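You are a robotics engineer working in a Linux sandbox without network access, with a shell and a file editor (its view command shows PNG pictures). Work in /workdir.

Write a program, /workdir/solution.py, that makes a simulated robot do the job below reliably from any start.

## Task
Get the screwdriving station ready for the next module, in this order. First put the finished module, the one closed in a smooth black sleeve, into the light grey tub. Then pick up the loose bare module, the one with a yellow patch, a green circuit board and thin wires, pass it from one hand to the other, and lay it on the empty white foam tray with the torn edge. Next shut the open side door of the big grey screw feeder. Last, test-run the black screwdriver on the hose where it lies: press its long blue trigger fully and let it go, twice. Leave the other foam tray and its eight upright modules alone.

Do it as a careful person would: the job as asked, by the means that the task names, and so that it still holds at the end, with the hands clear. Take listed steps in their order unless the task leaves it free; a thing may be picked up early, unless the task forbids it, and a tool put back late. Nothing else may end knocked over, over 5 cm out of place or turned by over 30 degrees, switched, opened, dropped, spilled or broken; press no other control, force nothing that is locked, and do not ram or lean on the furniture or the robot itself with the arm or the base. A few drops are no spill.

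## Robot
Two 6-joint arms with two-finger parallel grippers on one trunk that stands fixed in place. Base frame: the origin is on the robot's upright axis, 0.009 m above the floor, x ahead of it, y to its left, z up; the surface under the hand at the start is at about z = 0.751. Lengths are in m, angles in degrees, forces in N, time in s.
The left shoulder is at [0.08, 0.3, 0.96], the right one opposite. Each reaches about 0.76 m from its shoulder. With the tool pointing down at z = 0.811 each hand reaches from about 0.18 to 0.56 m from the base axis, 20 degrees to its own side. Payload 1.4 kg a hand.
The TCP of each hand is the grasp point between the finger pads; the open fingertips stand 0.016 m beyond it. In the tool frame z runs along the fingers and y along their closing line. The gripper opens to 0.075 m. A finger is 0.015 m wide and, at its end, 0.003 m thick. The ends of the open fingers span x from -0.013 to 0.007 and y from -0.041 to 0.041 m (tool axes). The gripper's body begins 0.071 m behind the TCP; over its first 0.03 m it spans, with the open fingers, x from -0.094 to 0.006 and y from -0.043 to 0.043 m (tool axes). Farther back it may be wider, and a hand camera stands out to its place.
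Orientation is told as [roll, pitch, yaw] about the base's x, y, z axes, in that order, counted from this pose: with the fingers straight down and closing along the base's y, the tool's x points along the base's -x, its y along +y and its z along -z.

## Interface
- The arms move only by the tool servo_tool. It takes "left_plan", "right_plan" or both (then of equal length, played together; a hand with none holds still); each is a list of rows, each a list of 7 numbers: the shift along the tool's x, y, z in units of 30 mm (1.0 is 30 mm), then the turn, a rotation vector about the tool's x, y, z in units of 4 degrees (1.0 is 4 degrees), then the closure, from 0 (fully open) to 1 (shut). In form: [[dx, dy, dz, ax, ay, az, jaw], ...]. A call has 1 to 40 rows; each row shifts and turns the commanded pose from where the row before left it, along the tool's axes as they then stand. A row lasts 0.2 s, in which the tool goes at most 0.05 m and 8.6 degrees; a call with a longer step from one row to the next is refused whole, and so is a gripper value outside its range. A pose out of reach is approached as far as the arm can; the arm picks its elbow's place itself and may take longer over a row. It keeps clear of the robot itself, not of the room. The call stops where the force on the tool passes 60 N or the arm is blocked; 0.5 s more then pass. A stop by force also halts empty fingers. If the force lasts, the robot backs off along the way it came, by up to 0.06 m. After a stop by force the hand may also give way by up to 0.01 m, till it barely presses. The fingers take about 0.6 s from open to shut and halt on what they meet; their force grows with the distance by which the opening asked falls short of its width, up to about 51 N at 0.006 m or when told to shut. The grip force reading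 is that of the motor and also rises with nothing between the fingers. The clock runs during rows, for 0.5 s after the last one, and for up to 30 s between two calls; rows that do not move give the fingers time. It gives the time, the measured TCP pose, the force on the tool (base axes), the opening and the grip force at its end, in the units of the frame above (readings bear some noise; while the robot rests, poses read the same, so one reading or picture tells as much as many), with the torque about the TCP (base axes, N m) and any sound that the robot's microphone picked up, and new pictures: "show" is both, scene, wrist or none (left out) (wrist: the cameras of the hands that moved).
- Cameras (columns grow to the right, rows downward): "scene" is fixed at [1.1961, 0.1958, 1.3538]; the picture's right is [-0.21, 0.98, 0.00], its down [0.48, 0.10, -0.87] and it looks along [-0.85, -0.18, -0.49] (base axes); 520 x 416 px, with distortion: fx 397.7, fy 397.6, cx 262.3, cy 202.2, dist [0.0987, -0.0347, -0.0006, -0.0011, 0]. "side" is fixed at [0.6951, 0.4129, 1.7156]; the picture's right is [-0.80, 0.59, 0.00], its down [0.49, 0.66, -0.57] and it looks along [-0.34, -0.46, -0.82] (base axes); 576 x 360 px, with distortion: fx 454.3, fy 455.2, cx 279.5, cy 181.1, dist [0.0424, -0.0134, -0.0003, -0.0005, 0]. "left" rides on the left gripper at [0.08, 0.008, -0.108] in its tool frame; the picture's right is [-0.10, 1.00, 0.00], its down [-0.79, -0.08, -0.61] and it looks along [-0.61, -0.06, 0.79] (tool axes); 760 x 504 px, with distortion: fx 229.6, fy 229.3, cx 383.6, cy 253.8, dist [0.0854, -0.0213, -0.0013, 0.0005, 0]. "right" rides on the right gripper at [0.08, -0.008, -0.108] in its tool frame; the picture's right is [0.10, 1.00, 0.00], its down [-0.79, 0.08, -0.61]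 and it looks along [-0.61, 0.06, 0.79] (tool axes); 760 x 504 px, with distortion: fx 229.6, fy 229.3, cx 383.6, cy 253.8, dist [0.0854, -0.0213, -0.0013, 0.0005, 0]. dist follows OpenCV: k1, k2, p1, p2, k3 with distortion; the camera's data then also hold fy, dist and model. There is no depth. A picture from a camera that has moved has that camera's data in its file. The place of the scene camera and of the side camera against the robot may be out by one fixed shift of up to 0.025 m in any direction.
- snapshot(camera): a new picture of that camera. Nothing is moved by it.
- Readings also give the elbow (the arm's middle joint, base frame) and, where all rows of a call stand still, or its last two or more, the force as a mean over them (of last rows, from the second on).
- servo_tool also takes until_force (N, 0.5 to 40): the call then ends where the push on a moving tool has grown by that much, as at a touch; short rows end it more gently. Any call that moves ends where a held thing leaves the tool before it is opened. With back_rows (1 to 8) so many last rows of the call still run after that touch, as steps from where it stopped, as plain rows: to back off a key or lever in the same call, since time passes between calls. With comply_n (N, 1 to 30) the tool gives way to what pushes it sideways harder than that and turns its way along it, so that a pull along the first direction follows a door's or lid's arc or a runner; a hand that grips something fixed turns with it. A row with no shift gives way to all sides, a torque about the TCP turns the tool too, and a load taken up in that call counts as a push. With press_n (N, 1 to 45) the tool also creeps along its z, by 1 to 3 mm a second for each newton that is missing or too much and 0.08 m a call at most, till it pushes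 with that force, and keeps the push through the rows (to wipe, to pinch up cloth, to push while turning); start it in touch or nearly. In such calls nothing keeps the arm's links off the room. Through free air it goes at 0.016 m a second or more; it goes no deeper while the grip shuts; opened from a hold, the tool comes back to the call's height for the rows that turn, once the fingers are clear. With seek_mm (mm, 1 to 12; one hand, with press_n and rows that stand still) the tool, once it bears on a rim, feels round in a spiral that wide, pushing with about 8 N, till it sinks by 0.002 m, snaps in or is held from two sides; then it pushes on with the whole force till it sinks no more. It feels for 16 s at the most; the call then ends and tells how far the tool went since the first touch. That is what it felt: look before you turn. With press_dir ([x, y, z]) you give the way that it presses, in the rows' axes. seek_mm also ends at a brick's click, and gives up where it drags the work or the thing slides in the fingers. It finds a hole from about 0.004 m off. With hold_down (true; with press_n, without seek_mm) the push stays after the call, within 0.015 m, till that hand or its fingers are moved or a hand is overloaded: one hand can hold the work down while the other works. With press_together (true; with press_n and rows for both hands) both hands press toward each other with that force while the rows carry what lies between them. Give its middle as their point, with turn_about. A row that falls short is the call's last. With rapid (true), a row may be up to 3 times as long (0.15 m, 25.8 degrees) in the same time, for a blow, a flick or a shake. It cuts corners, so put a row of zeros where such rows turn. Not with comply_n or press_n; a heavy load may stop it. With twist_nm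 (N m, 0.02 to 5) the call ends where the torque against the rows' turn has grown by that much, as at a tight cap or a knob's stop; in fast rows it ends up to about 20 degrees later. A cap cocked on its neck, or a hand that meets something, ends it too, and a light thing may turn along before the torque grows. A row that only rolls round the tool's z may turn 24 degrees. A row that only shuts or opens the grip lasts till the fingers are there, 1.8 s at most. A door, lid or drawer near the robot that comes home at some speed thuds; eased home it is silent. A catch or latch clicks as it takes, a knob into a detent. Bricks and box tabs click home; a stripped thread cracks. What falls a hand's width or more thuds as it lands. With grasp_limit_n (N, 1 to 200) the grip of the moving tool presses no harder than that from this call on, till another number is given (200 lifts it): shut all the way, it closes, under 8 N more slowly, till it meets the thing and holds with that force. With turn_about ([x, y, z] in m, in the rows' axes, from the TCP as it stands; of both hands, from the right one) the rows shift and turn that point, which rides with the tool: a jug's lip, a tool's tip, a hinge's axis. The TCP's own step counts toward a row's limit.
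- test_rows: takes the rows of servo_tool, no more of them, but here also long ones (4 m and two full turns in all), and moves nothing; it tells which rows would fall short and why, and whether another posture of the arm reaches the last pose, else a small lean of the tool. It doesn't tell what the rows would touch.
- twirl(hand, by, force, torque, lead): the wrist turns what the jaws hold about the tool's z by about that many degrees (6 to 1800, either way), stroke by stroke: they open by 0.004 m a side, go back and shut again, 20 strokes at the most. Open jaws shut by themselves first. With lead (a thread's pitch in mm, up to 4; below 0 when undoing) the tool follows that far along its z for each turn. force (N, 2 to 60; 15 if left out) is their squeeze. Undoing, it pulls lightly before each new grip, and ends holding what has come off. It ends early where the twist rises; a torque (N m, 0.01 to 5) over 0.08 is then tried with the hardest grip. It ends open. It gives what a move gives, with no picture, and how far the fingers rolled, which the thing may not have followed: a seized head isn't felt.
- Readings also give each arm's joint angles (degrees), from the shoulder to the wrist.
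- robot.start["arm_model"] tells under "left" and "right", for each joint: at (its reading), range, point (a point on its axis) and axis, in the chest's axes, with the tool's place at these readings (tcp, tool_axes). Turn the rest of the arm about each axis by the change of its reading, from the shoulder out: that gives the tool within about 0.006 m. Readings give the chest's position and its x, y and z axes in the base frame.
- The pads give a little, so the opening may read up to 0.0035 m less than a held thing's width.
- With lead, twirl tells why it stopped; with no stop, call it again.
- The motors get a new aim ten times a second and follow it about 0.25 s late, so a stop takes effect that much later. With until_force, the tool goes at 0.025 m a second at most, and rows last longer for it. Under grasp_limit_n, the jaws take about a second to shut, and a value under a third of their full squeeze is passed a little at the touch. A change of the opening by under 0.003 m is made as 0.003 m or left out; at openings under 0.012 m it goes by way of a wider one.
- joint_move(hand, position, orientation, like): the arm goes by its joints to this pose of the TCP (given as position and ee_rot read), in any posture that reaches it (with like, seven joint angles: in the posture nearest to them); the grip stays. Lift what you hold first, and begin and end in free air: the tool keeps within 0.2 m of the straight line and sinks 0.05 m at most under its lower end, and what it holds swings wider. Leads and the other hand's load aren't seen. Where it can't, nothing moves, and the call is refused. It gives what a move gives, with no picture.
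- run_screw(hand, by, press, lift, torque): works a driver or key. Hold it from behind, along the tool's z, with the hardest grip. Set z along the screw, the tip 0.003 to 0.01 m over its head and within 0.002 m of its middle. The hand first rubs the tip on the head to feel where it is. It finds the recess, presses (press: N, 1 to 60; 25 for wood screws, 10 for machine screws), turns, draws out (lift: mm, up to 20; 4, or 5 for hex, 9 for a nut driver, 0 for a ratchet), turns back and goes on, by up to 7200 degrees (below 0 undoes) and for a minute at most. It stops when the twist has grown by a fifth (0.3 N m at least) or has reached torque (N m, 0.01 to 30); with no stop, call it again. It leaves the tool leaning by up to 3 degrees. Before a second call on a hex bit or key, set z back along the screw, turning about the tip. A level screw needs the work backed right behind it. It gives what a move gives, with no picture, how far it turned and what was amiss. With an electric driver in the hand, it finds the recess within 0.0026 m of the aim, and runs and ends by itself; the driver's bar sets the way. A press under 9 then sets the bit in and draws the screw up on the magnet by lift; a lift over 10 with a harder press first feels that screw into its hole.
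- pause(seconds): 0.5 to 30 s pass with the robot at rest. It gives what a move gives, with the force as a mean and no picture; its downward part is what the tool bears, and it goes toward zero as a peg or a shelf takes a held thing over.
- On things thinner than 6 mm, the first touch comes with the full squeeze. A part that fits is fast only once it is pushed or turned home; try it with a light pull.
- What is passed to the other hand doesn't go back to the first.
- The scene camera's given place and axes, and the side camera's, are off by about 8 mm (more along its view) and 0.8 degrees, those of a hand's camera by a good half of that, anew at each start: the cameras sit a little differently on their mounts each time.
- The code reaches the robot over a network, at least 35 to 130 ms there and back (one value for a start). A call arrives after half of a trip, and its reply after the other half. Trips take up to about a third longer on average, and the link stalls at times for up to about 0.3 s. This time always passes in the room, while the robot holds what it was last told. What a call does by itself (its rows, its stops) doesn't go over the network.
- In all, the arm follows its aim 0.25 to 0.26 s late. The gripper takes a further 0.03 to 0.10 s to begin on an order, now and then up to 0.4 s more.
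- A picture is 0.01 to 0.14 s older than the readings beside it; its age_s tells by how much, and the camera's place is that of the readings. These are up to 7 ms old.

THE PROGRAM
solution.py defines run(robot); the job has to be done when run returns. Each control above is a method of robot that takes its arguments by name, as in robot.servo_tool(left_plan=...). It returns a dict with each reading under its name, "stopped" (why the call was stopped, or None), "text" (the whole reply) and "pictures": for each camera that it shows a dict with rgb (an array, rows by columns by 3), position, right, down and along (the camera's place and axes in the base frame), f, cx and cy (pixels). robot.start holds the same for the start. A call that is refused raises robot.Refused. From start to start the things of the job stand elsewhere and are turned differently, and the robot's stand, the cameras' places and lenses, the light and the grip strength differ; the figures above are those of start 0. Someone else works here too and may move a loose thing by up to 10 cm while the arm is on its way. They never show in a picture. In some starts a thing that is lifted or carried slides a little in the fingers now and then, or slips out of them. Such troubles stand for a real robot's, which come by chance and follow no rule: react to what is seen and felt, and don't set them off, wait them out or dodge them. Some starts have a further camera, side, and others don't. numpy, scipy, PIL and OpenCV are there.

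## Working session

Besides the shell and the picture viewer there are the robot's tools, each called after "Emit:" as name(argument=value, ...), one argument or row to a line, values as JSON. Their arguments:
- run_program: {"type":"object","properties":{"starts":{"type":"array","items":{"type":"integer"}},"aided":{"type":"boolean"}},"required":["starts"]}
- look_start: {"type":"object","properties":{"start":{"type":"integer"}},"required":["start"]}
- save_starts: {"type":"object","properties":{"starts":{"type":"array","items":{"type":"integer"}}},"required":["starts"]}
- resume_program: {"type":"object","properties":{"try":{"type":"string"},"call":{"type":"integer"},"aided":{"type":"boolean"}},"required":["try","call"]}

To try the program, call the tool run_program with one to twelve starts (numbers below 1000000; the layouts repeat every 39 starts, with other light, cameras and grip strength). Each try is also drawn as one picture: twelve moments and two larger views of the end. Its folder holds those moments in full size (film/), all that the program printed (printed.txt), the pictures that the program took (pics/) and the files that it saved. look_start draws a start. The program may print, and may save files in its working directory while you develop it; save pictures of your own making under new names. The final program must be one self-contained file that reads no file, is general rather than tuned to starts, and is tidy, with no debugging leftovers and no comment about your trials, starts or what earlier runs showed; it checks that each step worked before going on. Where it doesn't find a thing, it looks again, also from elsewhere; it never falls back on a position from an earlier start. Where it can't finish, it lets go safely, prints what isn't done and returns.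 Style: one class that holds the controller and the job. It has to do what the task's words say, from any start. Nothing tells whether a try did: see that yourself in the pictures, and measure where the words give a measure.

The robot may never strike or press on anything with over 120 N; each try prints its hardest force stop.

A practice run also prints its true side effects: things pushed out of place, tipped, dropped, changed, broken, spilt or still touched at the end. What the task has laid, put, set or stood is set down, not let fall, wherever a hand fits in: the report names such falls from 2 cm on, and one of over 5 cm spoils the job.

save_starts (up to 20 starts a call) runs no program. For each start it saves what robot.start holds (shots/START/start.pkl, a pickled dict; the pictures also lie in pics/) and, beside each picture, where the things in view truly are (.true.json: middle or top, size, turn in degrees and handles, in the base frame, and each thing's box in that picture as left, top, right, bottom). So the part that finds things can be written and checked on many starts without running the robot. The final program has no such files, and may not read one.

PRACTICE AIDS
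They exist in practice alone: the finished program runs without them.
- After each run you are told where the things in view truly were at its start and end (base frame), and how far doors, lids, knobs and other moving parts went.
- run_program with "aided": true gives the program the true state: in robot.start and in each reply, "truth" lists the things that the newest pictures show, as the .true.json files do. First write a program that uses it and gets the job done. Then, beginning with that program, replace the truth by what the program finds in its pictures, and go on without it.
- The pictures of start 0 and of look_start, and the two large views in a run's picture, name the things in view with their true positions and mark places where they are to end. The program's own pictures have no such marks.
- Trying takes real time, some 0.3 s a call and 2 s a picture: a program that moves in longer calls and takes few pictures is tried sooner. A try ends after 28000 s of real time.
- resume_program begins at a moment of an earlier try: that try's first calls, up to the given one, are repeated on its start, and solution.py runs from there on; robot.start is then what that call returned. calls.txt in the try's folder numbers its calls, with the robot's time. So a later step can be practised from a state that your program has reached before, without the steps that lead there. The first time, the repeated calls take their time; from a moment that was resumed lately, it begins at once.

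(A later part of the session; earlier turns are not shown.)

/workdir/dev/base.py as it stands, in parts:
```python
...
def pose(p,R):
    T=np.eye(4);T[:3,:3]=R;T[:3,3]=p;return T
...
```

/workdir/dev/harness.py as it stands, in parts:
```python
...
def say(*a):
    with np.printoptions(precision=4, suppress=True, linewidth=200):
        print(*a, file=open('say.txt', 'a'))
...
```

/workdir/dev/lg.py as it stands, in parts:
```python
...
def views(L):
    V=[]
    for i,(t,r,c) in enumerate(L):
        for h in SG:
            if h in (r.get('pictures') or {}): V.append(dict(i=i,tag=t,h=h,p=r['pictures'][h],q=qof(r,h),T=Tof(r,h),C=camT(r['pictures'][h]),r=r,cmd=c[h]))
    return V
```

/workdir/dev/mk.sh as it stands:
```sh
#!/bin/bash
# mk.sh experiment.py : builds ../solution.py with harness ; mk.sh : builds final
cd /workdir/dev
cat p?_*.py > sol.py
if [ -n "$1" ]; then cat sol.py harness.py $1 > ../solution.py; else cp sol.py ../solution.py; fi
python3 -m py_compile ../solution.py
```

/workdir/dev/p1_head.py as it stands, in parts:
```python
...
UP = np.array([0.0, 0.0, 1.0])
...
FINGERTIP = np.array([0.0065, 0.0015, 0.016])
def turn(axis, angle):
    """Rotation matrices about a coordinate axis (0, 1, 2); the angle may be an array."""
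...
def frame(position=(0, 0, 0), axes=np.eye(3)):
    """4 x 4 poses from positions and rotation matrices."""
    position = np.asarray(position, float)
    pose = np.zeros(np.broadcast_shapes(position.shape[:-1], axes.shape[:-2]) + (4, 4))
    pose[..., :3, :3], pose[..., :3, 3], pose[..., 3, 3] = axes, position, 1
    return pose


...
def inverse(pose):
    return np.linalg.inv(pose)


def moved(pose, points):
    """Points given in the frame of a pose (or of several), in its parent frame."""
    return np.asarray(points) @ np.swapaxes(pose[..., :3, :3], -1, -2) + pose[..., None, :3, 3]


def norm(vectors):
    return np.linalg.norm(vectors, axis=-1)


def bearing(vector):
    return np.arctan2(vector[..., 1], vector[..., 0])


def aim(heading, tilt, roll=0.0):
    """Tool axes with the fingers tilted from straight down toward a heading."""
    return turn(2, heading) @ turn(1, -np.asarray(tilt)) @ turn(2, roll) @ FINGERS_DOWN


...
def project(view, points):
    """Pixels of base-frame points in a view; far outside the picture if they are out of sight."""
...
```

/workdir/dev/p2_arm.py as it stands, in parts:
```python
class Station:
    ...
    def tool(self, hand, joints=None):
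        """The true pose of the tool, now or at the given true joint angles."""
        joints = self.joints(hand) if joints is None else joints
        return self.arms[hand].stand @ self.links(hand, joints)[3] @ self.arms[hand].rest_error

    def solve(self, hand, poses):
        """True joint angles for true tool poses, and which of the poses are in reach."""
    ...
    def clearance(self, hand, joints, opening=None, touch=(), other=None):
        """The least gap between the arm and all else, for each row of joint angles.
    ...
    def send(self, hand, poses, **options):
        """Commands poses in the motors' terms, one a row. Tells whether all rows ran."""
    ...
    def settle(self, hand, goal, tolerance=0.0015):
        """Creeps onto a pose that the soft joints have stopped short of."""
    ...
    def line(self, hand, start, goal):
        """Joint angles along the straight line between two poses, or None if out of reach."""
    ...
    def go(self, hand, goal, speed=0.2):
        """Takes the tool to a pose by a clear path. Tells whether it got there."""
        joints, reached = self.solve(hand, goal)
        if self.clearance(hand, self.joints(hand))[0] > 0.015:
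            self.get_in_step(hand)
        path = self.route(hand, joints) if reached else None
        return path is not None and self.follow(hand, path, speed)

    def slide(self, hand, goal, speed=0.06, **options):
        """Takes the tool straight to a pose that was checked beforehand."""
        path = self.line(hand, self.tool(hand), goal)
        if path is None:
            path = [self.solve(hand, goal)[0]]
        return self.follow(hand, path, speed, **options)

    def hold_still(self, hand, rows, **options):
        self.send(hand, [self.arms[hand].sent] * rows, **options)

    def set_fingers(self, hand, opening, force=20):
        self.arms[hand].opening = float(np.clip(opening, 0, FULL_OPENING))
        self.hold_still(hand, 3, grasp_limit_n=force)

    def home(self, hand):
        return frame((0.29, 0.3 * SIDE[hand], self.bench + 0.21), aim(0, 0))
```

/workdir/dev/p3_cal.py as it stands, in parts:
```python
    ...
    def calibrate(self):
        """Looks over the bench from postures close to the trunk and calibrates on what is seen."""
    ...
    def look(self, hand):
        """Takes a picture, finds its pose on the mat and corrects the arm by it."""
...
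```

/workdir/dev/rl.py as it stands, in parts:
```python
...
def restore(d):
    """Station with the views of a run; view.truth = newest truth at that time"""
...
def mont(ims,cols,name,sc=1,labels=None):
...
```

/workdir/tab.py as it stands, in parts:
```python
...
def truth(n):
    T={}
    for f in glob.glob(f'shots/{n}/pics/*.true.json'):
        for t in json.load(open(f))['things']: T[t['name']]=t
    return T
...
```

View /workdir/v/o.png

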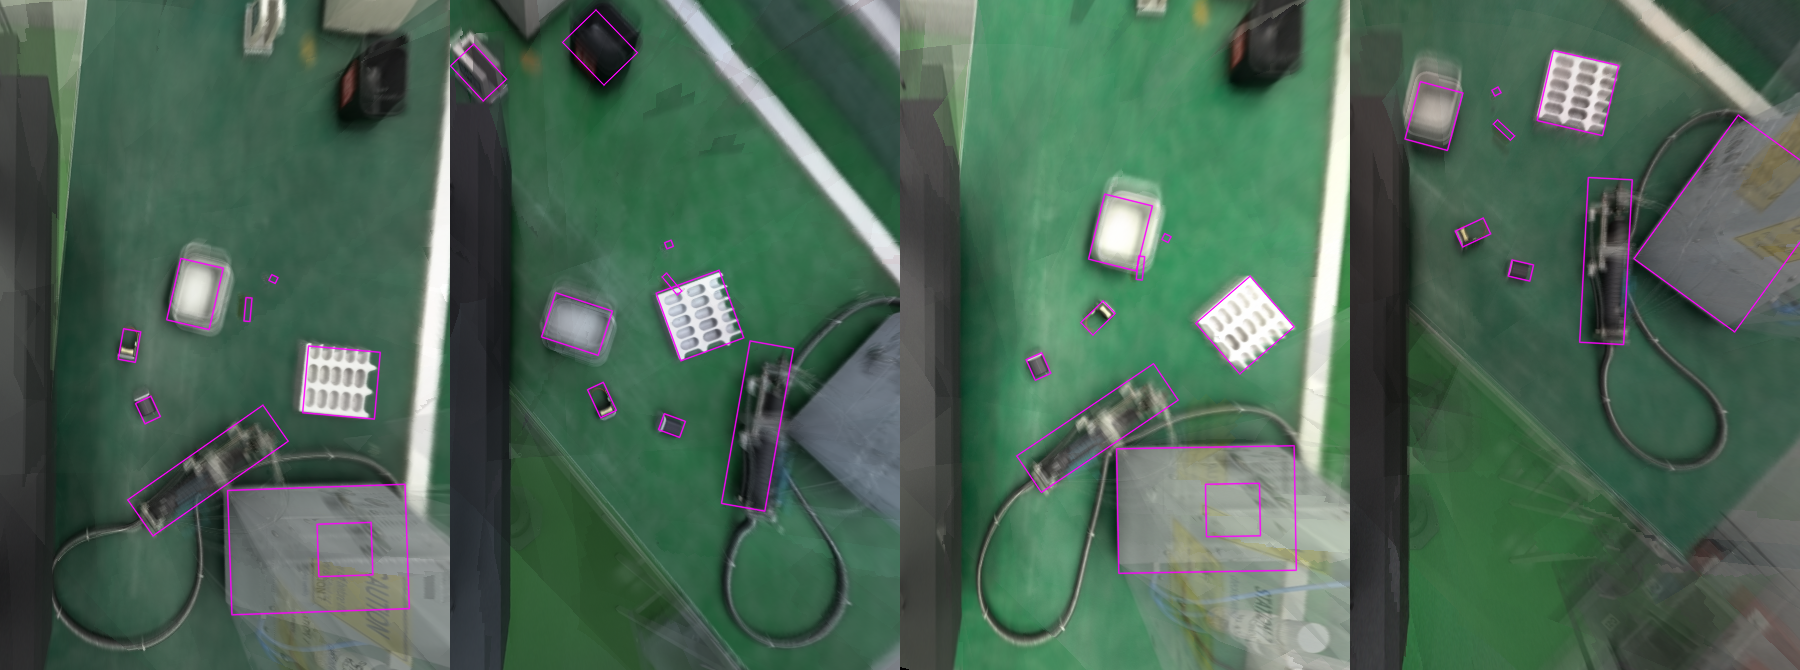

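```bash
cd /workdir/dev && cat >> rl.py <<'E'
def zoom(v,c,half,px=300,up=None):
    """virtual pinhole view aimed at c"""
    z=c-v.pose[:3,3];D=norm(z);z=z/D;x=np.cross(z,UP);x/=norm(x);y=np.cross(z,x)
    w=SimpleNamespace(pose=frame(v.pose[:3,3],np.c_[x,y,z]),dist=np.zeros(5),focal=np.ones(2)*px/2*D/half,centre=np.ones(2)*(px-1)/2)
    g=np.dstack(np.meshgrid(np.arange(px),np.arange(px)));g=(g-w.centre)/w.focal*D
    w.rgb=cv2.remap(v.rgb,project(v,c+g[...,:1]*x+g[...,1:]*y).astype(np.float32),None,cv2.INTER_CUBIC)
    return w
def drawbox(im,v,pose,lo,hi,col=(255,0,255)):
    P=moved(pose,np.array(list(product(*zip(lo,hi)))))
    for a in range(8):
        for b in (1,2,4):
            if not a&b: cv2.polylines(im,[(project(v,np.linspace(P[a],P[a|b],12))*16).astype(np.int32)],False,col,1,cv2.LINE_AA,4)
def tpose(t): return frame(t['centre'],turn(2,np.radians(t['yaw'])))
def gam(im,g=.6): return ((im/255.)**g*255).astype(np.uint8)
E
cat > m2.py <<'E'
from rl import *
import sys
name=sys.argv[1]
ims=[]
for d in ['008_start0','008_start2','008_start22','008_start31']:
    st=restore(d);C=[]
    for v in st.views:
        t=v.truth[name];c=np.array(t['centre']);p=project(v,c).astype(int)
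        if 20<p[0]<740 and 20<p[1]<480 and v.free[p[1],p[0]]: C.append((norm(c-v.pose[:3,3]),v,t,c))
    for _,v,t,c in sorted(C,key=lambda a:a[0])[:5]:
        w=zoom(v,c,.04,340);im=gam(w.rgb);s=np.array(t['size'])/2
        drawbox(im,w,tpose(t),-s,s)
        for k,col in((0,(255,0,0)),(1,(0,255,0))): cv2.circle(im,tuple(project(w,moved(tpose(t),[np.eye(3)[k]*s[k]-UP*s[2]])[0]).astype(int)),4,col,-1)
        ims.append(im)
mont(ims,5,'o')
E
python3 m2.py 'electronics module'
```

```text
(no output)
```

View /workdir/v/o.png

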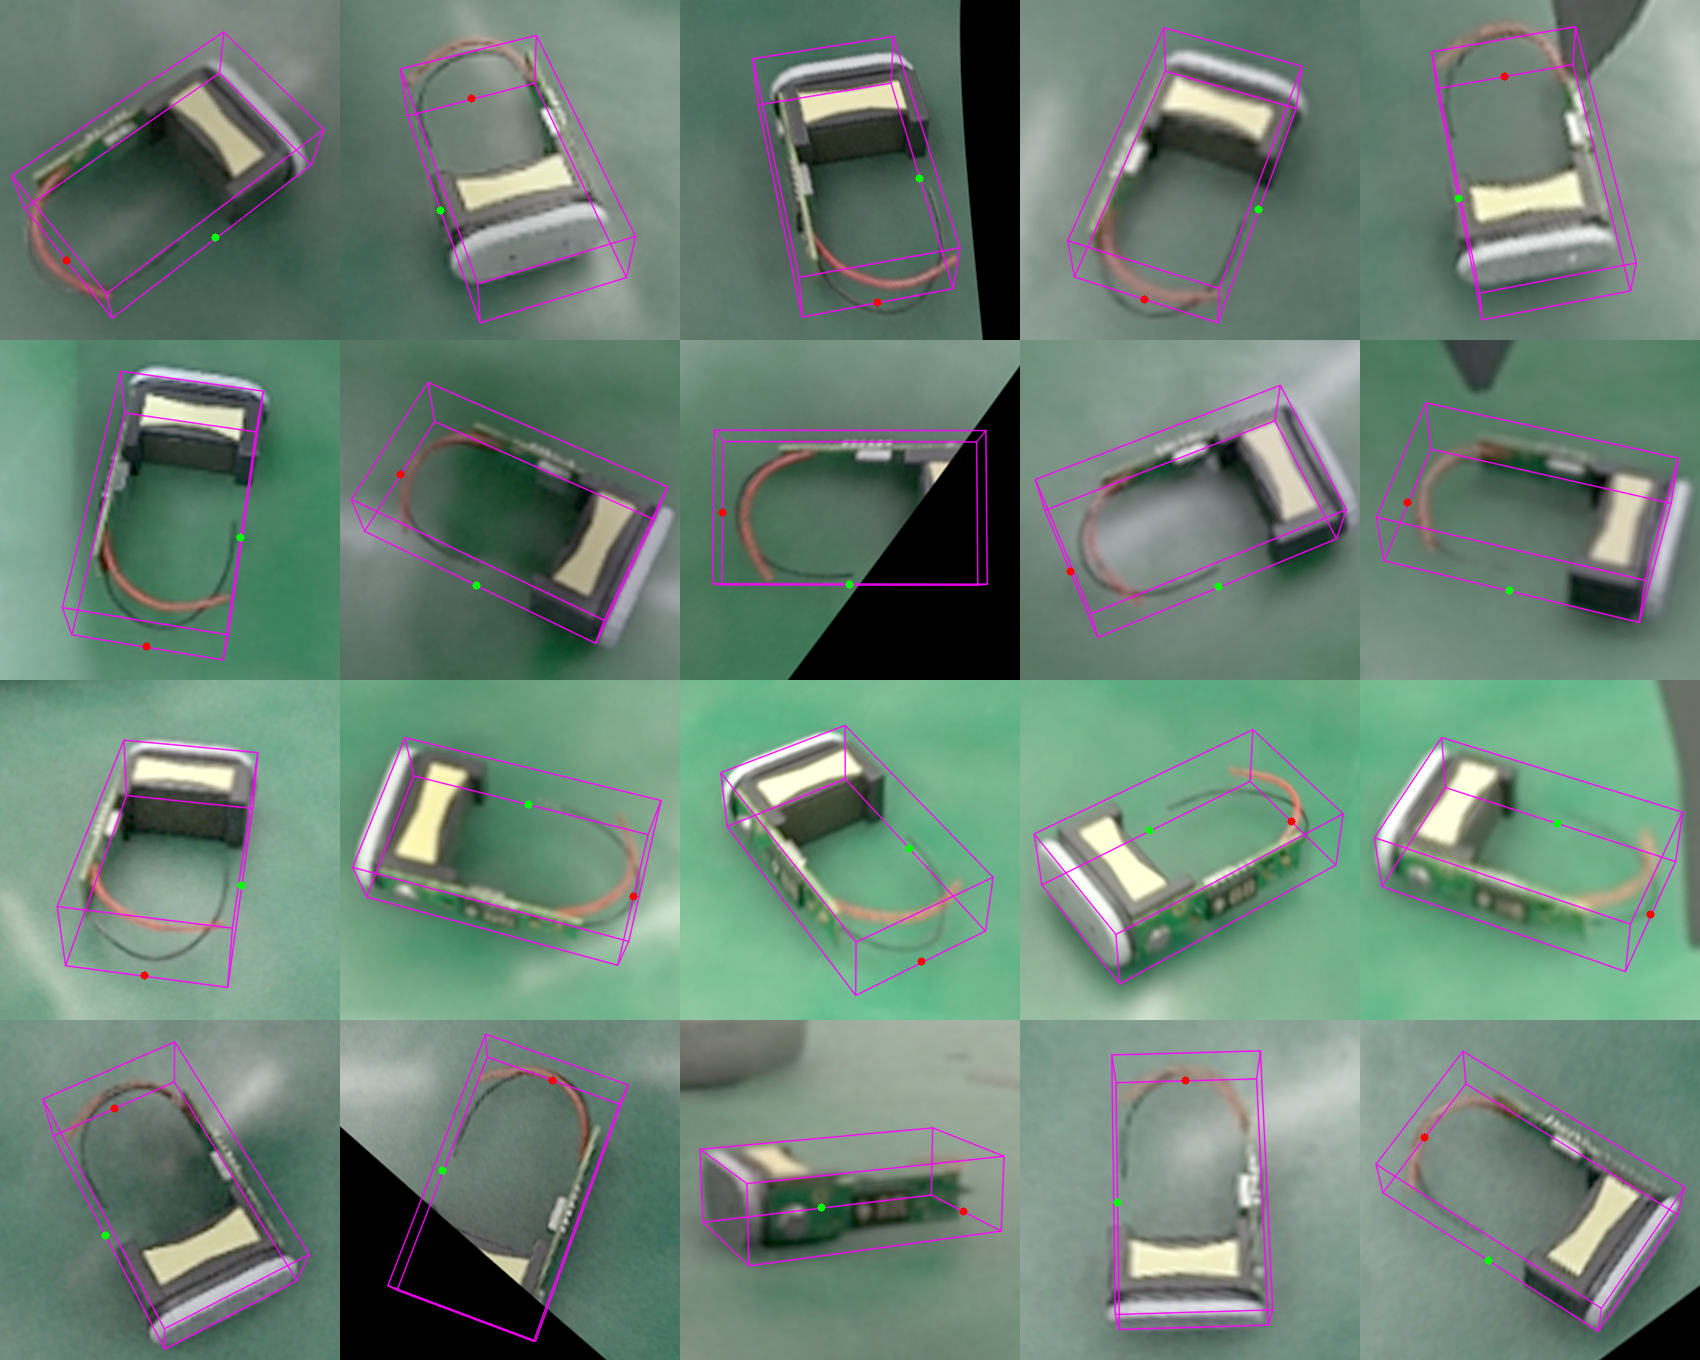

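```bash
cd /workdir/dev && cat >> rl.py <<'E'
def ortho(V,pose,ax,at,rx,ry,res,tick=.01,g=.6):
    a,b=np.meshgrid(np.arange(rx[0],rx[1],res),np.arange(ry[1],ry[0],-res))
    P=np.zeros(a.shape+(3,));o=[k for k in range(3) if k!=ax];P[...,o[0]]=a;P[...,o[1]]=b;P[...,ax]=at
    P=P@pose[:3,:3].T+pose[:3,3];S=0;W=1e-6
    for v in V:
        p=project(v,P).astype(np.float32);w=cv2.remap(v.free.astype(np.float32),p,None,1)[...,None]
        S=S+w*cv2.remap(v.rgb,p,None,cv2.INTER_CUBIC);W=W+w
    im=gam(S/W,g);ov=im.copy()
    for x in np.arange(np.ceil(rx[0]/tick),rx[1]/tick):
        u=int((x*tick-rx[0])/res);cv2.line(ov,(u,0),(u,9999),(0,255,255));cv2.putText(im,'%d'%round(x*tick*1000),(u-8,10),0,.35,(255,255,0));cv2.putText(ov,'%d'%round(x*tick*1000),(u-8,10),0,.35,(255,255,0))
    for y in np.arange(np.ceil(ry[0]/tick),ry[1]/tick):
        u=int((ry[1]-y*tick)/res);cv2.line(ov,(0,u),(9999,u),(0,255,255));cv2.putText(im,'%d'%round(y*tick*1000),(0,u),0,.35,(255,255,0));cv2.putText(ov,'%d'%round(y*tick*1000),(0,u),0,.35,(255,255,0))
    return cv2.addWeighted(im,.75,ov,.25,0)
def nearest(st,name,k=5):
    C=[]
    for v in st.views:
        t=v.truth[name];c=np.array(t['centre']);p=project(v,c).astype(int)
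        if 40<p[0]<720 and 40<p[1]<480 and v.free[p[1],p[0]]: C.append((norm(c-v.pose[:3,3]),v))
    return [v for _,v in sorted(C,key=lambda a:a[0])[:k]]
E
python3 - <<'E'
from rl import *
ims=[]
st=restore('008_start22');n='electronics module';V=nearest(st,n);t=V[0].truth[n];P=tpose(t);P[2,3]=st.bench;print(t)
ims+=[ortho(V,P,2,.016,(-.04,.04),(-.025,.025),.00015),ortho(V[3:5],P,1,-.016,(-.04,.04),(-.015,.035),.00015),ortho(V[:1],P,0,-.015,(-.04,.04),(-.015,.035),.00015)]
st=restore('008_start31');V=nearest(st,n);t=V[0].truth[n];P=tpose(t);P[2,3]=st.bench;print(t)
ims+=[ortho([V[0],V[3],V[4]],P,2,.016,(-.04,.04),(-.025,.025),.00015),ortho(V[2:3],P,1,-.016,(-.04,.04),(-.015,.035),.00015)]
st=restore('008_start0');V=nearest(st,n);t=V[0].truth[n];P=tpose(t);P[2,3]=st.bench;print(t)
ims+=[ortho(V[1:2],P,0,-.03,(-.04,.04),(-.015,.035),.00015)]
n='sleeved module'
for d in (22,31,0):
    st=restore(f'008_start{d}');V=nearest(st,n);t=V[0].truth[n];P=tpose(t);P[2,3]=st.bench;print(t)
    ims+=[ortho(V,P,2,.014,(-.04,.04),(-.025,.025),.00015)]
mont(ims,3,'o2')
E
python3 m2.py 'sleeved module'; python3 -c "
import cv2;i=cv2.imread('/workdir/v/o.png');cv2.imwrite('/workdir/v/o.png',cv2.resize(i,None,fx=.7,fy=.7,interpolation=3))"
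```

```text
{'name': 'electronics module', 'centre': [0.435, 0.143, 0.777], 'size': [0.062, 0.035, 0.018], 'yaw': -136.0, 'tilt': 0, 'foot_top_z': [0.768, 0.786]}
{'name': 'electronics module', 'centre': [0.285, 0.314, 0.775], 'size': [0.062, 0.035, 0.018], 'yaw': 25.0, 'tilt': 0, 'foot_top_z': [0.766, 0.783]}
{'name': 'electronics module', 'centre': [0.298, 0.088, 0.759], 'size': [0.062, 0.035, 0.018], 'yaw': 80.0, 'tilt': 0, 'foot_top_z': [0.751, 0.768]}
{'name': 'sleeved module', 'centre': [0.316, 0.046, 0.777], 'size': [0.045, 0.034, 0.017], 'yaw': -66.0, 'tilt': 0, 'foot_top_z': [0.768, 0.785]}
{'name': 'sleeved module', 'centre': [0.381, 0.238, 0.774], 'size': [0.044, 0.033, 0.016], 'yaw': -13.0, 'tilt': 0, 'foot_top_z': [0.766, 0.782]}
{'name': 'sleeved module', 'centre': [0.335, -0.041, 0.759], 'size': [0.045, 0.034, 0.017], 'yaw': -65.0, 'tilt': 0, 'foot_top_z': [0.751, 0.768]}
```

View /workdir/v/o2.png

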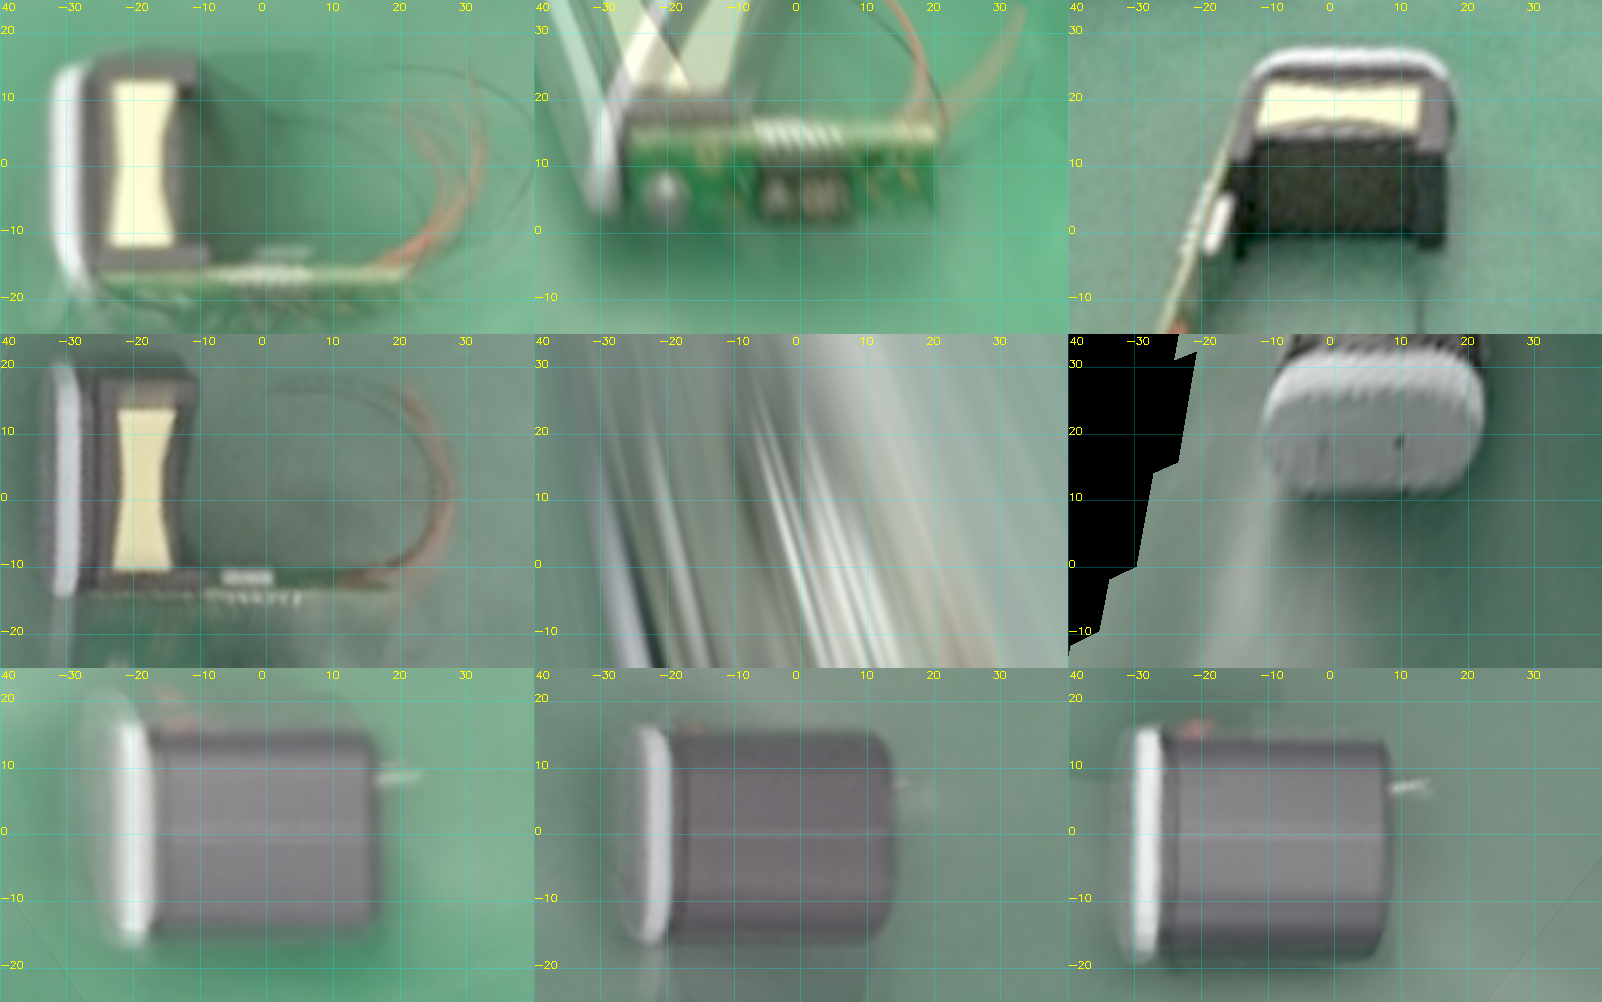

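View /workdir/v/o.png

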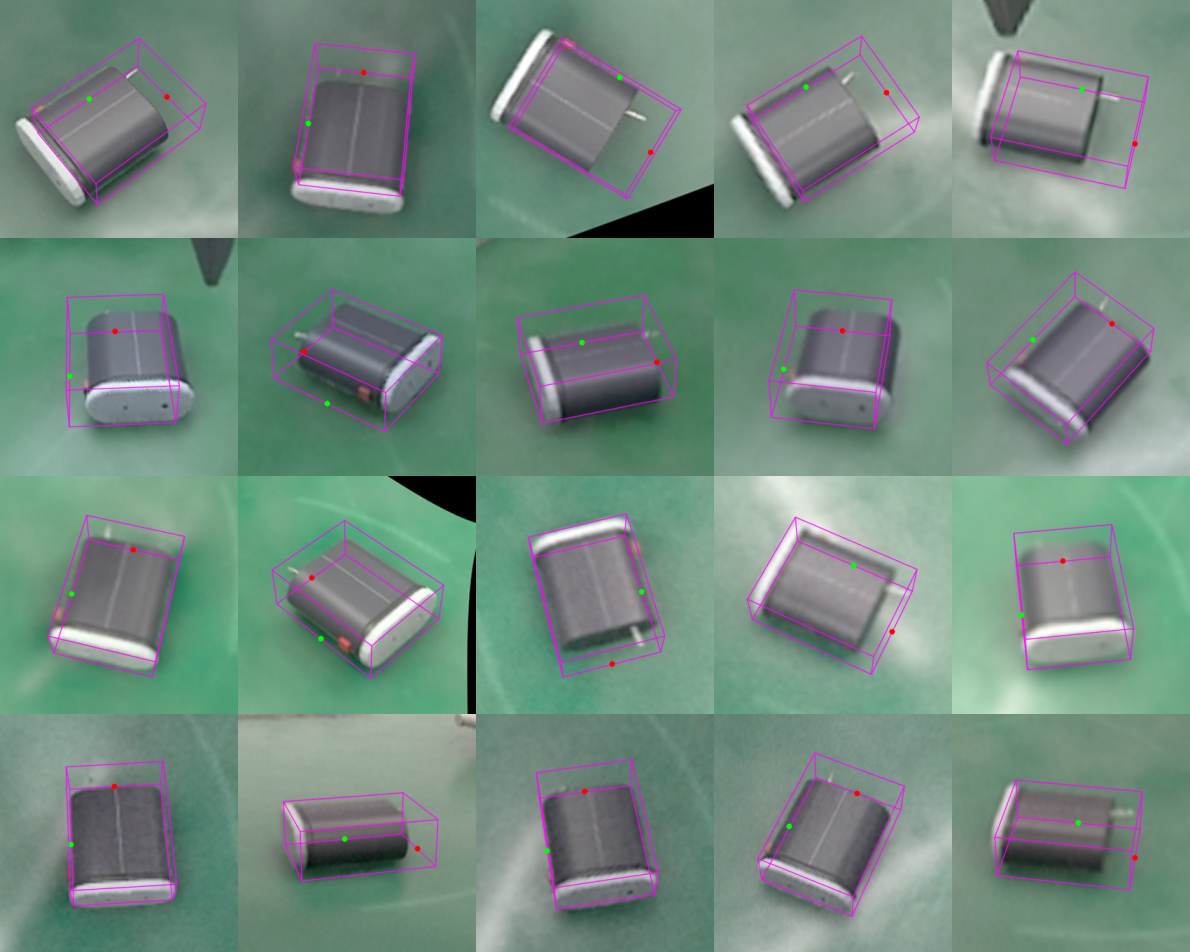

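```bash
cd /workdir/dev
cat > x2.py <<'E'
def main(st, rec):
    st.calibrate()
    tr = {t['name']: t for _, r, _, _ in rec.log for t in r.get('truth', [])}
    def rep(tag, h, *names):
        r = st.reading; T = {t['name']: t for t in r.get('truth', [])}
        say(tag, st.tool(h)[:3, 3], r[h + '_width'], r[h + '_grip_force'], r[h + '_force'], r['stopped'], [l for l in r['text'].splitlines() if not l.startswith(('left', 'right', 'chest', 'clock'))], [[T[n].get(k) for k in ('centre', 'yaw', 'tilt', 'now') if k in T[n]] for n in names if n in T])
    E = 'electronics module'; t = tr[E]; M = frame([*t['centre'][:2], st.bench], turn(2, np.radians(t['yaw'])))
    tip = frame(-FINGERTIP * [1, 0, 1])
    G = frame((.012, -.0155, .002), aim(np.pi, np.radians(48))) @ tip
    R = frame((-.021, .001, .002), aim(0, np.radians(55))) @ tip
    st.set_fingers('right', .022)
    say(st.go('right', frame(UP * .05) @ M @ G)); st.look('right'); st.slide('right', M @ G); st.settle('right', M @ G); rep('down', 'right', E); st.look('right')
    st.set_fingers('right', 0, 20); st.hold_still('right', 3); rep('shut', 'right', E); st.look('right')
    st.slide('right', frame(UP * .045) @ M @ G); rep('up', 'right', E); st.look('right')
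    H = frame((.40, .13, st.bench + .045), turn(2, np.radians(-70)))
    say(st.go('right', H @ G)); st.settle('right', H @ G); rep('H', 'right', E); st.look('right')
    H = st.tool('right') @ inverse(G)
    st.set_fingers('left', .055)
    say(st.go('left', frame(UP * .05) @ H @ R @ frame((0, 0, -.04)))); st.look('left')
    st.slide('left', H @ R @ frame((0, 0, -.035))); st.look('left')
    say('clear', st.clearance('left', st.solve('left', H @ R)[0]))
    st.slide('left', H @ R); st.settle('left', H @ R); rep('at', 'left', E); st.look('left'); st.look('right')
    st.set_fingers('left', 0, 20); st.hold_still('left', 3); rep('shut', 'left', E); st.look('left')
    st.set_fingers('right', .02); rep('open', 'right', E)
    st.slide('right', frame(UP * .05) @ H @ G @ frame((0, 0, -.04))); st.go('right', st.home('right')); rep('away', 'left', E); st.look('left')
    c = np.array(tr['torn foam tray']['centre']); az = bearing(c - st.arms['left'].base)
    P = frame([*c[:2], st.bench + .015], turn(2, az)) @ frame((-.021, 0, .003), turn(1, np.radians(4))) @ frame((.021, 0, -.002)) @ R
    st.slide('left', frame(UP * .03) @ st.tool('left'))
    say(st.go('left', frame(UP * .05) @ P)); st.look('left'); st.slide('left', P); st.settle('left', P); rep('on', 'left', E); st.look('left')
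    st.set_fingers('left', .055); rep('open', 'left', E); st.slide('left', frame(UP * .06) @ P); rep('up', 'left', E); st.look('left')
    D = 'separator door'; pv = np.array(tr[D]['pivot']); yaw = np.radians(tr['auto-feed screwdriver']['yaw'] + 146.5)
    F = frame([pv[0], pv[1], st.bench], turn(2, yaw)); th = tr[D]['now']
    def dp(a): return frame(moved(F @ frame((0, 0, 0), turn(2, -np.radians(a))), [(-.085, .002, .22)])[0], aim(yaw - np.radians(75), np.radians(80))) @ tip
    st.slide('left', frame((-.1, .05, .2)) @ P, .15)
    say(st.go('left', dp(th + 20) @ frame((0, 0, -.02)))); st.look('left')
    for a in (th + 10, th, th - 10, 15, 8, 4, 2, 0, -2, -4, -7, -10):
        st.slide('left', dp(a), .04); rep(f'door {a}', 'left', D)
    st.slide('left', dp(0) @ frame((0, 0, -.06))); rep('back', 'left', D, 'screw feeder'); st.look('left')
    st.slide('left', dp(0) @ frame((0, 0, -.16))); st.look('left'); st.go('left', st.home('left'))
    TG = 'screwdriver trigger'; a, b = np.array(tr[TG]['pivot']), np.array(tr[TG]['handles'][0]); p = b + .1 * (a - b); p[2] += st.bench - tr['pass tub']['foot_top_z'][0]
    P = frame(p, aim(np.radians(110), 0)) @ tip
    st.set_fingers('right', 0, 10)
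    st.solids['feeder'] = [(F @ frame((.02, -.125, .16)), np.array([.18, .125, .16]))]
    say(st.clearance('right', st.solve('right', P)[0]), st.go('right', frame(UP * .04) @ P)); st.look('right')
    st.slide('right', frame(UP * .012) @ P); st.settle('right', frame(UP * .012) @ P); st.look('right'); S = st.arms['right'].sent
    for d in (4, 8, 11, 14, 17, 20, 23, 26, 30, 34, 26, 18, 10, 0, -20):
        st.send('right', [frame(-UP * d / 1000) @ S] * 3); rep(f'trig {d}', 'right', TG, 'auto-feed screwdriver')
        if d == 34: st.look('right')
E
./mk.sh x2.py
```

```text
(no output)
```

Emit:
run_program(
  starts=[22],
  aided=true,
)

```text
start 22: the program ran to its end; ended at 173 s after 118 calls; force stops 0; side effects: none; picture: runs/009_start22/film.png
truly, at the start (base frame, m): sleeved module middle [0.316, 0.046, 0.777], turned -66.0 degrees; pass tub middle [0.48, 0.314, 0.786], turned 76.0 degrees; electronics module middle [0.435, 0.143, 0.777], turned -136.0 degrees; torn foam tray middle [0.729, 0.129, 0.775], turned -49.0 degrees; separator door middle [0.576, -0.082, 0.982], turned to 34.0 degrees (shut 0.0, open 110.0); screwdriver trigger middle [0.388, -0.124, 0.811], turned to -0.0 degrees (shut 0.0, open 3.0); screwdriver direction switch middle [0.336, -0.155, 0.808], slid to -0.004 (shut -0.004, open 0.004); tape strip middle [0.52, 0.243, 0.769], turned -96.0 degrees; screwdriver hose bundle middle [0.465, -0.253, 0.776]; round sticker middle [0.572, 0.303, 0.769], turned -26.0 degrees; clear screw tube middle [0.45, -0.125, 0.831]; auto-feed screwdriver middle [0.434, -0.077, 0.79], turned -146.0 degrees; feeder power switch middle [0.518, -0.252, 1.083], turned to 24.0 degrees (shut -24.0, open 24.0); vibration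 dial middle [0.551, -0.184, 1.077], turned to 0.0 degrees (shut -110.0, open 110.0); screw feeder middle [0.652, -0.24, 0.918], turned -179.0 degrees; counter reset button middle [0.587, -0.246, 1.07], slid to -0.0 (shut 0.0, open 0.002)
truly, at the end (base frame, m): sleeved module middle [0.316, 0.046, 0.777], turned -66.0 degrees; pass tub middle [0.48, 0.314, 0.786], turned 76.0 degrees; electronics module middle [0.734, 0.119, 0.791], turned -29.0 degrees; torn foam tray middle [0.73, 0.129, 0.775], turned -49.0 degrees; separator door middle [0.566, -0.118, 0.982], turned to 0.0 degrees (shut 0.0, open 110.0); screwdriver trigger middle [0.388, -0.124, 0.811], turned to -0.0 degrees (shut 0.0, open 3.0); clear screw tube middle [0.45, -0.125, 0.831]; auto-feed screwdriver middle [0.434, -0.077, 0.79], turned -146.0 degrees; screwdriver direction switch middle [0.336, -0.155, 0.808], slid to -0.004 (shut -0.004, open 0.004); screwdriver hose bundle middle [0.465, -0.253, 0.776]; screw feeder middle [0.652, -0.24, 0.918], turned -179.0 degrees; vibration dial middle [0.551, -0.184, 1.077], turned to -0.0 degrees (shut -110.0, open 110.0); manual feed button middle [0.686, -0.113, 0.826], slid to -0.0 (shut 0.0, open 0.002); feeder power switch middle [0.518, -0.252, 1.083], turned to 24.0 degrees (shut -24.0, open 24.0); tape strip middle [0.52, 0.243, 0.769], turned -96.0 degrees; counter reset button middle [0.587, -0.246, 1.07], slid to -0.0 (shut 0.0, open 0.002)
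truly, parts that move: separator door turns from 0 (shut) to 110 (open) degrees: 34 at the start, -0 to 34 on the way, 0 at the end; screwdriver trigger turns from 0 (shut) to 3 (open) degrees: -0 at the start, -0 to 2.3 on the way, -0 at the end; screwdriver direction switch slides from -4 (shut) to 4 (open) mm: -4 at the start, -4 to -4 on the way, -4 at the end; feeder power switch turns from -24 (shut) to 24 (open) degrees: 24 at the start, 24 to 24 on the way, 24 at the end; vibration dial turns from -110 (shut) to 110 (open) degrees: 0 at the start, 0 to 0 on the way, -0 at the end; counter reset button slides from 0 (shut) to 2 (open) mm: -0 at the start, -0 to -0 on the way, -0 at the end; manual feed button slides from 0 (shut) to 2 (open) mm: -0 at the start, -0 to -0 on the way, -0 at the end; change bit button slides from 0 (shut) to 2 (open) mm: -0 at the start, -0 to -0 on the way, -0 at the end
```

```bash
cat /workdir/runs/009_start22/say.txt | cut -c1-230
```

```text
True
down [0.411  0.1407 0.7882] 0.023 0.1 [1.2, 0.1, 2.3] None [] [[[0.435, 0.143, 0.777], -136.0, 0]]
shut [0.4112 0.1417 0.7871] 0.0062 41.9 [0.4, -0.1, 4.1] None [] [[[0.435, 0.137, 0.777], -153.0, 2]]
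up [0.4081 0.1381 0.8269] 0.0062 41.8 [-3.3, -5.6, -2.1] None [] [[[0.432, 0.134, 0.818], -153.0, 1]]
True
H [0.3927 0.106  0.8319] 0.006 41.7 [-5.7, -3.1, 0.0] None [] [[[0.404, 0.126, 0.821], -87.0, 1]]
True
clear [0.0013]
at [0.3916 0.159  0.8289] 0.055 0.1 [-0.1, 0.6, 2.3] None [] [[[0.404, 0.126, 0.821], -87.0, 1]]
shut [0.3952 0.1611 0.8279] 0.036 17.9 [1.3, 1.9, 1.8] None [] [[[0.4, 0.125, 0.82], -86.0, 2]]
open [0.3891 0.1049 0.8297] 0.0202 0.0 [-0.1, 0.8, 0.0] None [] [[[0.4, 0.125, 0.82], -86.0, 2]]
away [0.3951 0.161  0.8285] 0.036 18.2 [0.4, 0.4, 0.7] None [] [[[0.4, 0.125, 0.82], -86.0, 2]]
True
on [0.7018 0.1363 0.8012] 0.036 18.2 [-7.8, 1.7, 1.7] None [] [[[0.734, 0.119, 0.791], -31.0, 5]]
open [0.7028 0.1359 0.801 ] 0.055 0.0 [-3.6, 0.7, 0.3] None [] [[[0.734, 0.119, 0.791], -29.0, 0]]
up [0.7001 0.1368 0.8568] 0.055 0.0 [1.4, 0.1, -2.2] None [] [[[0.734, 0.119, 0.791], -29.0, 0]]
True
door 44.0 [ 0.5633 -0.0398  0.9991] 0.055 0.0 [-3.4, 2.2, 1.6] None [] [[[0.568, -0.099, 0.982], 17.5]]
door 34.0 [ 0.5563 -0.0513  0.993 ] 0.055 0.1 [9.3, -3.7, -0.6] None [] [[[0.567, -0.104, 0.982], 12.8]]
door 24.0 [ 0.5472 -0.065   0.9932] 0.055 0.0 [5.0, -1.4, -1.2] None [] [[[0.566, -0.112, 0.982], 5.3]]
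door 15 [ 0.5434 -0.0755  0.9938] 0.055 0.1 [-1.0, 2.5, -1.0] None ['heard: click'] [[[0.566, -0.118, 0.982], -0.0]]
door 8 [ 0.543  -0.0761  0.9935] 0.055 0.3 [-5.6, 8.4, 0.2] None [] [[[0.566, -0.118, 0.982], -0.0]]
door 4 [ 0.5431 -0.0769  0.9935] 0.055 0.5 [-6.2, 11.4, 2.9] None [] [[[0.566, -0.118, 0.982], -0.0]]
door 2 [ 0.5432 -0.0771  0.9932] 0.055 0.9 [-14.2, 15.9, 0.6] None [] [[[0.566, -0.118, 0.982], -0.0]]
door 0 [ 0.5432 -0.0777  0.9928] 0.055 0.2 [-12.4, 15.3, -0.7] None [] [[[0.566, -0.118, 0.982], -0.0]]
door -2 [ 0.5432 -0.0779  0.9926] 0.0552 0.4 [-3.4, 14.0, 1.7] None [] [[[0.566, -0.118, 0.982], -0.0]]
door -4 [ 0.5431 -0.0781  0.9927] 0.0552 0.7 [-8.2, 17.3, 0.5] None [] [[[0.566, -0.118, 0.982], -0.0]]
door -7 [ 0.5431 -0.0785  0.9919] 0.0552 1.5 [-10.8, 18.8, 2.1] None [] [[[0.566, -0.118, 0.982], -0.0]]
door -10 [ 0.5429 -0.0795  0.9921] 0.0552 1.4 [-12.2, 21.7, 2.8] None [] [[[0.566, -0.118, 0.982], -0.0]]
back [ 0.5246 -0.0429  1.0042] 0.055 0.1 [5.5, -2.8, -0.2] None [] [[[0.566, -0.118, 0.982], 0.0], [[0.652, -0.24, 0.918], -179.0, 0]]
[0.0171] True
trig 4 [ 0.3996 -0.1117  0.8377] 0.0 28.2 [0.2, 1.1, 1.8] None [] [[[0.388, -0.124, 0.811], -0.0], [[0.434, -0.077, 0.79], -146.0, 1]]
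trig 8 [ 0.3993 -0.112   0.8335] 0.0 28.1 [-1.1, 1.3, 1.5] None [] [[[0.388, -0.124, 0.811], -0.0], [[0.434, -0.077, 0.79], -146.0, 1]]
trig 11 [ 0.3998 -0.1116  0.8307] 0.0 28.7 [0.1, 1.2, 2.2] None [] [[[0.388, -0.124, 0.811], -0.0], [[0.434, -0.077, 0.79], -146.0, 1]]
trig 14 [ 0.4002 -0.1114  0.8306] 0.0 27.8 [-1.8, -0.1, 2.3] None [] [[[0.388, -0.124, 0.811], -0.0], [[0.434, -0.077, 0.79], -146.0, 1]]
trig 17 [ 0.4002 -0.1114  0.8306] 0.0 28.2 [1.1, 1.0, 5.0] None [] [[[0.388, -0.124, 0.811], -0.0], [[0.434, -0.077, 0.79], -146.0, 1]]
trig 20 [ 0.3997 -0.1118  0.8303] 0.0 28.0 [0.7, 0.8, 6.4] None [] [[[0.388, -0.124, 0.811], -0.0], [[0.434, -0.077, 0.79], -146.0, 1]]
trig 23 [ 0.4002 -0.1114  0.8298] 0.0 28.2 [0.6, 2.6, 7.9] None [] [[[0.388, -0.124, 0.811], 0.7], [[0.434, -0.077, 0.79], -146.0, 1]]
trig 26 [ 0.3999 -0.1116  0.8288] 0.0 28.1 [-0.2, 1.4, 8.7] None [] [[[0.388, -0.124, 0.811], 1.0], [[0.434, -0.077, 0.79], -146.0, 1]]
trig 30 [ 0.4001 -0.1115  0.8284] 0.0 28.6 [-0.4, 1.4, 10.4] None [] [[[0.388, -0.124, 0.81], 1.7], [[0.434, -0.077, 0.79], -146.0, 1]]
trig 34 [ 0.4004 -0.1116  0.828 ] 0.0 28.4 [-1.7, 0.7, 11.5] None ['heard: click'] [[[0.388, -0.124, 0.81], 2.3], [[0.434, -0.077, 0.79], -146.0, 1]]
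trig 26 [ 0.3996 -0.1121  0.8287] 0.0 28.1 [-1.8, 0.5, 9.4] None [] [[[0.388, -0.124, 0.81], 2.1], [[0.434, -0.077, 0.79], -146.0, 1]]
trig 18 [ 0.3994 -0.1122  0.8297] 0.0 28.0 [-2.5, -1.0, 6.0] None [] [[[0.388, -0.124, 0.811], 0.5], [[0.434, -0.077, 0.79], -146.0, 1]]
trig 10 [ 0.3991 -0.1124  0.8308] 0.0 28.3 [-0.7, -0.5, 1.2] None [] [[[0.388, -0.124, 0.811], -0.0], [[0.434, -0.077, 0.79], -146.0, 1]]
trig 0 [ 0.3945 -0.1157  0.8324] 0.0 28.3 [-1.7, -1.0, -0.7] None [] [[[0.388, -0.124, 0.811], -0.0], [[0.434, -0.077, 0.79], -146.0, 1]]
trig -20 [ 0.3955 -0.1148  0.8513] 0.0 28.7 [-0.2, 0.7, -2.2] None [] [[[0.388, -0.124, 0.811], -0.0], [[0.434, -0.077, 0.79], -146.0, 1]]
cpu 12.830607127
```

```bash
cd /workdir/dev && python3 - <<'E'
from rl import *
st=restore('009_start22');ims=[];n='electronics module'
for v in st.views[14:28]:
    t=v.truth[n];w=zoom(v,np.array(t['centre']),.05,330);ims.append(gam(w.rgb))
mont(ims,5,'o',labels=[f'{k} {v.hand}' for k,v in enumerate(st.views)][14:28])
mont([v.rgb for v in st.views[28:]],3,'o2',.7)
E
```

```text
(no output)
```

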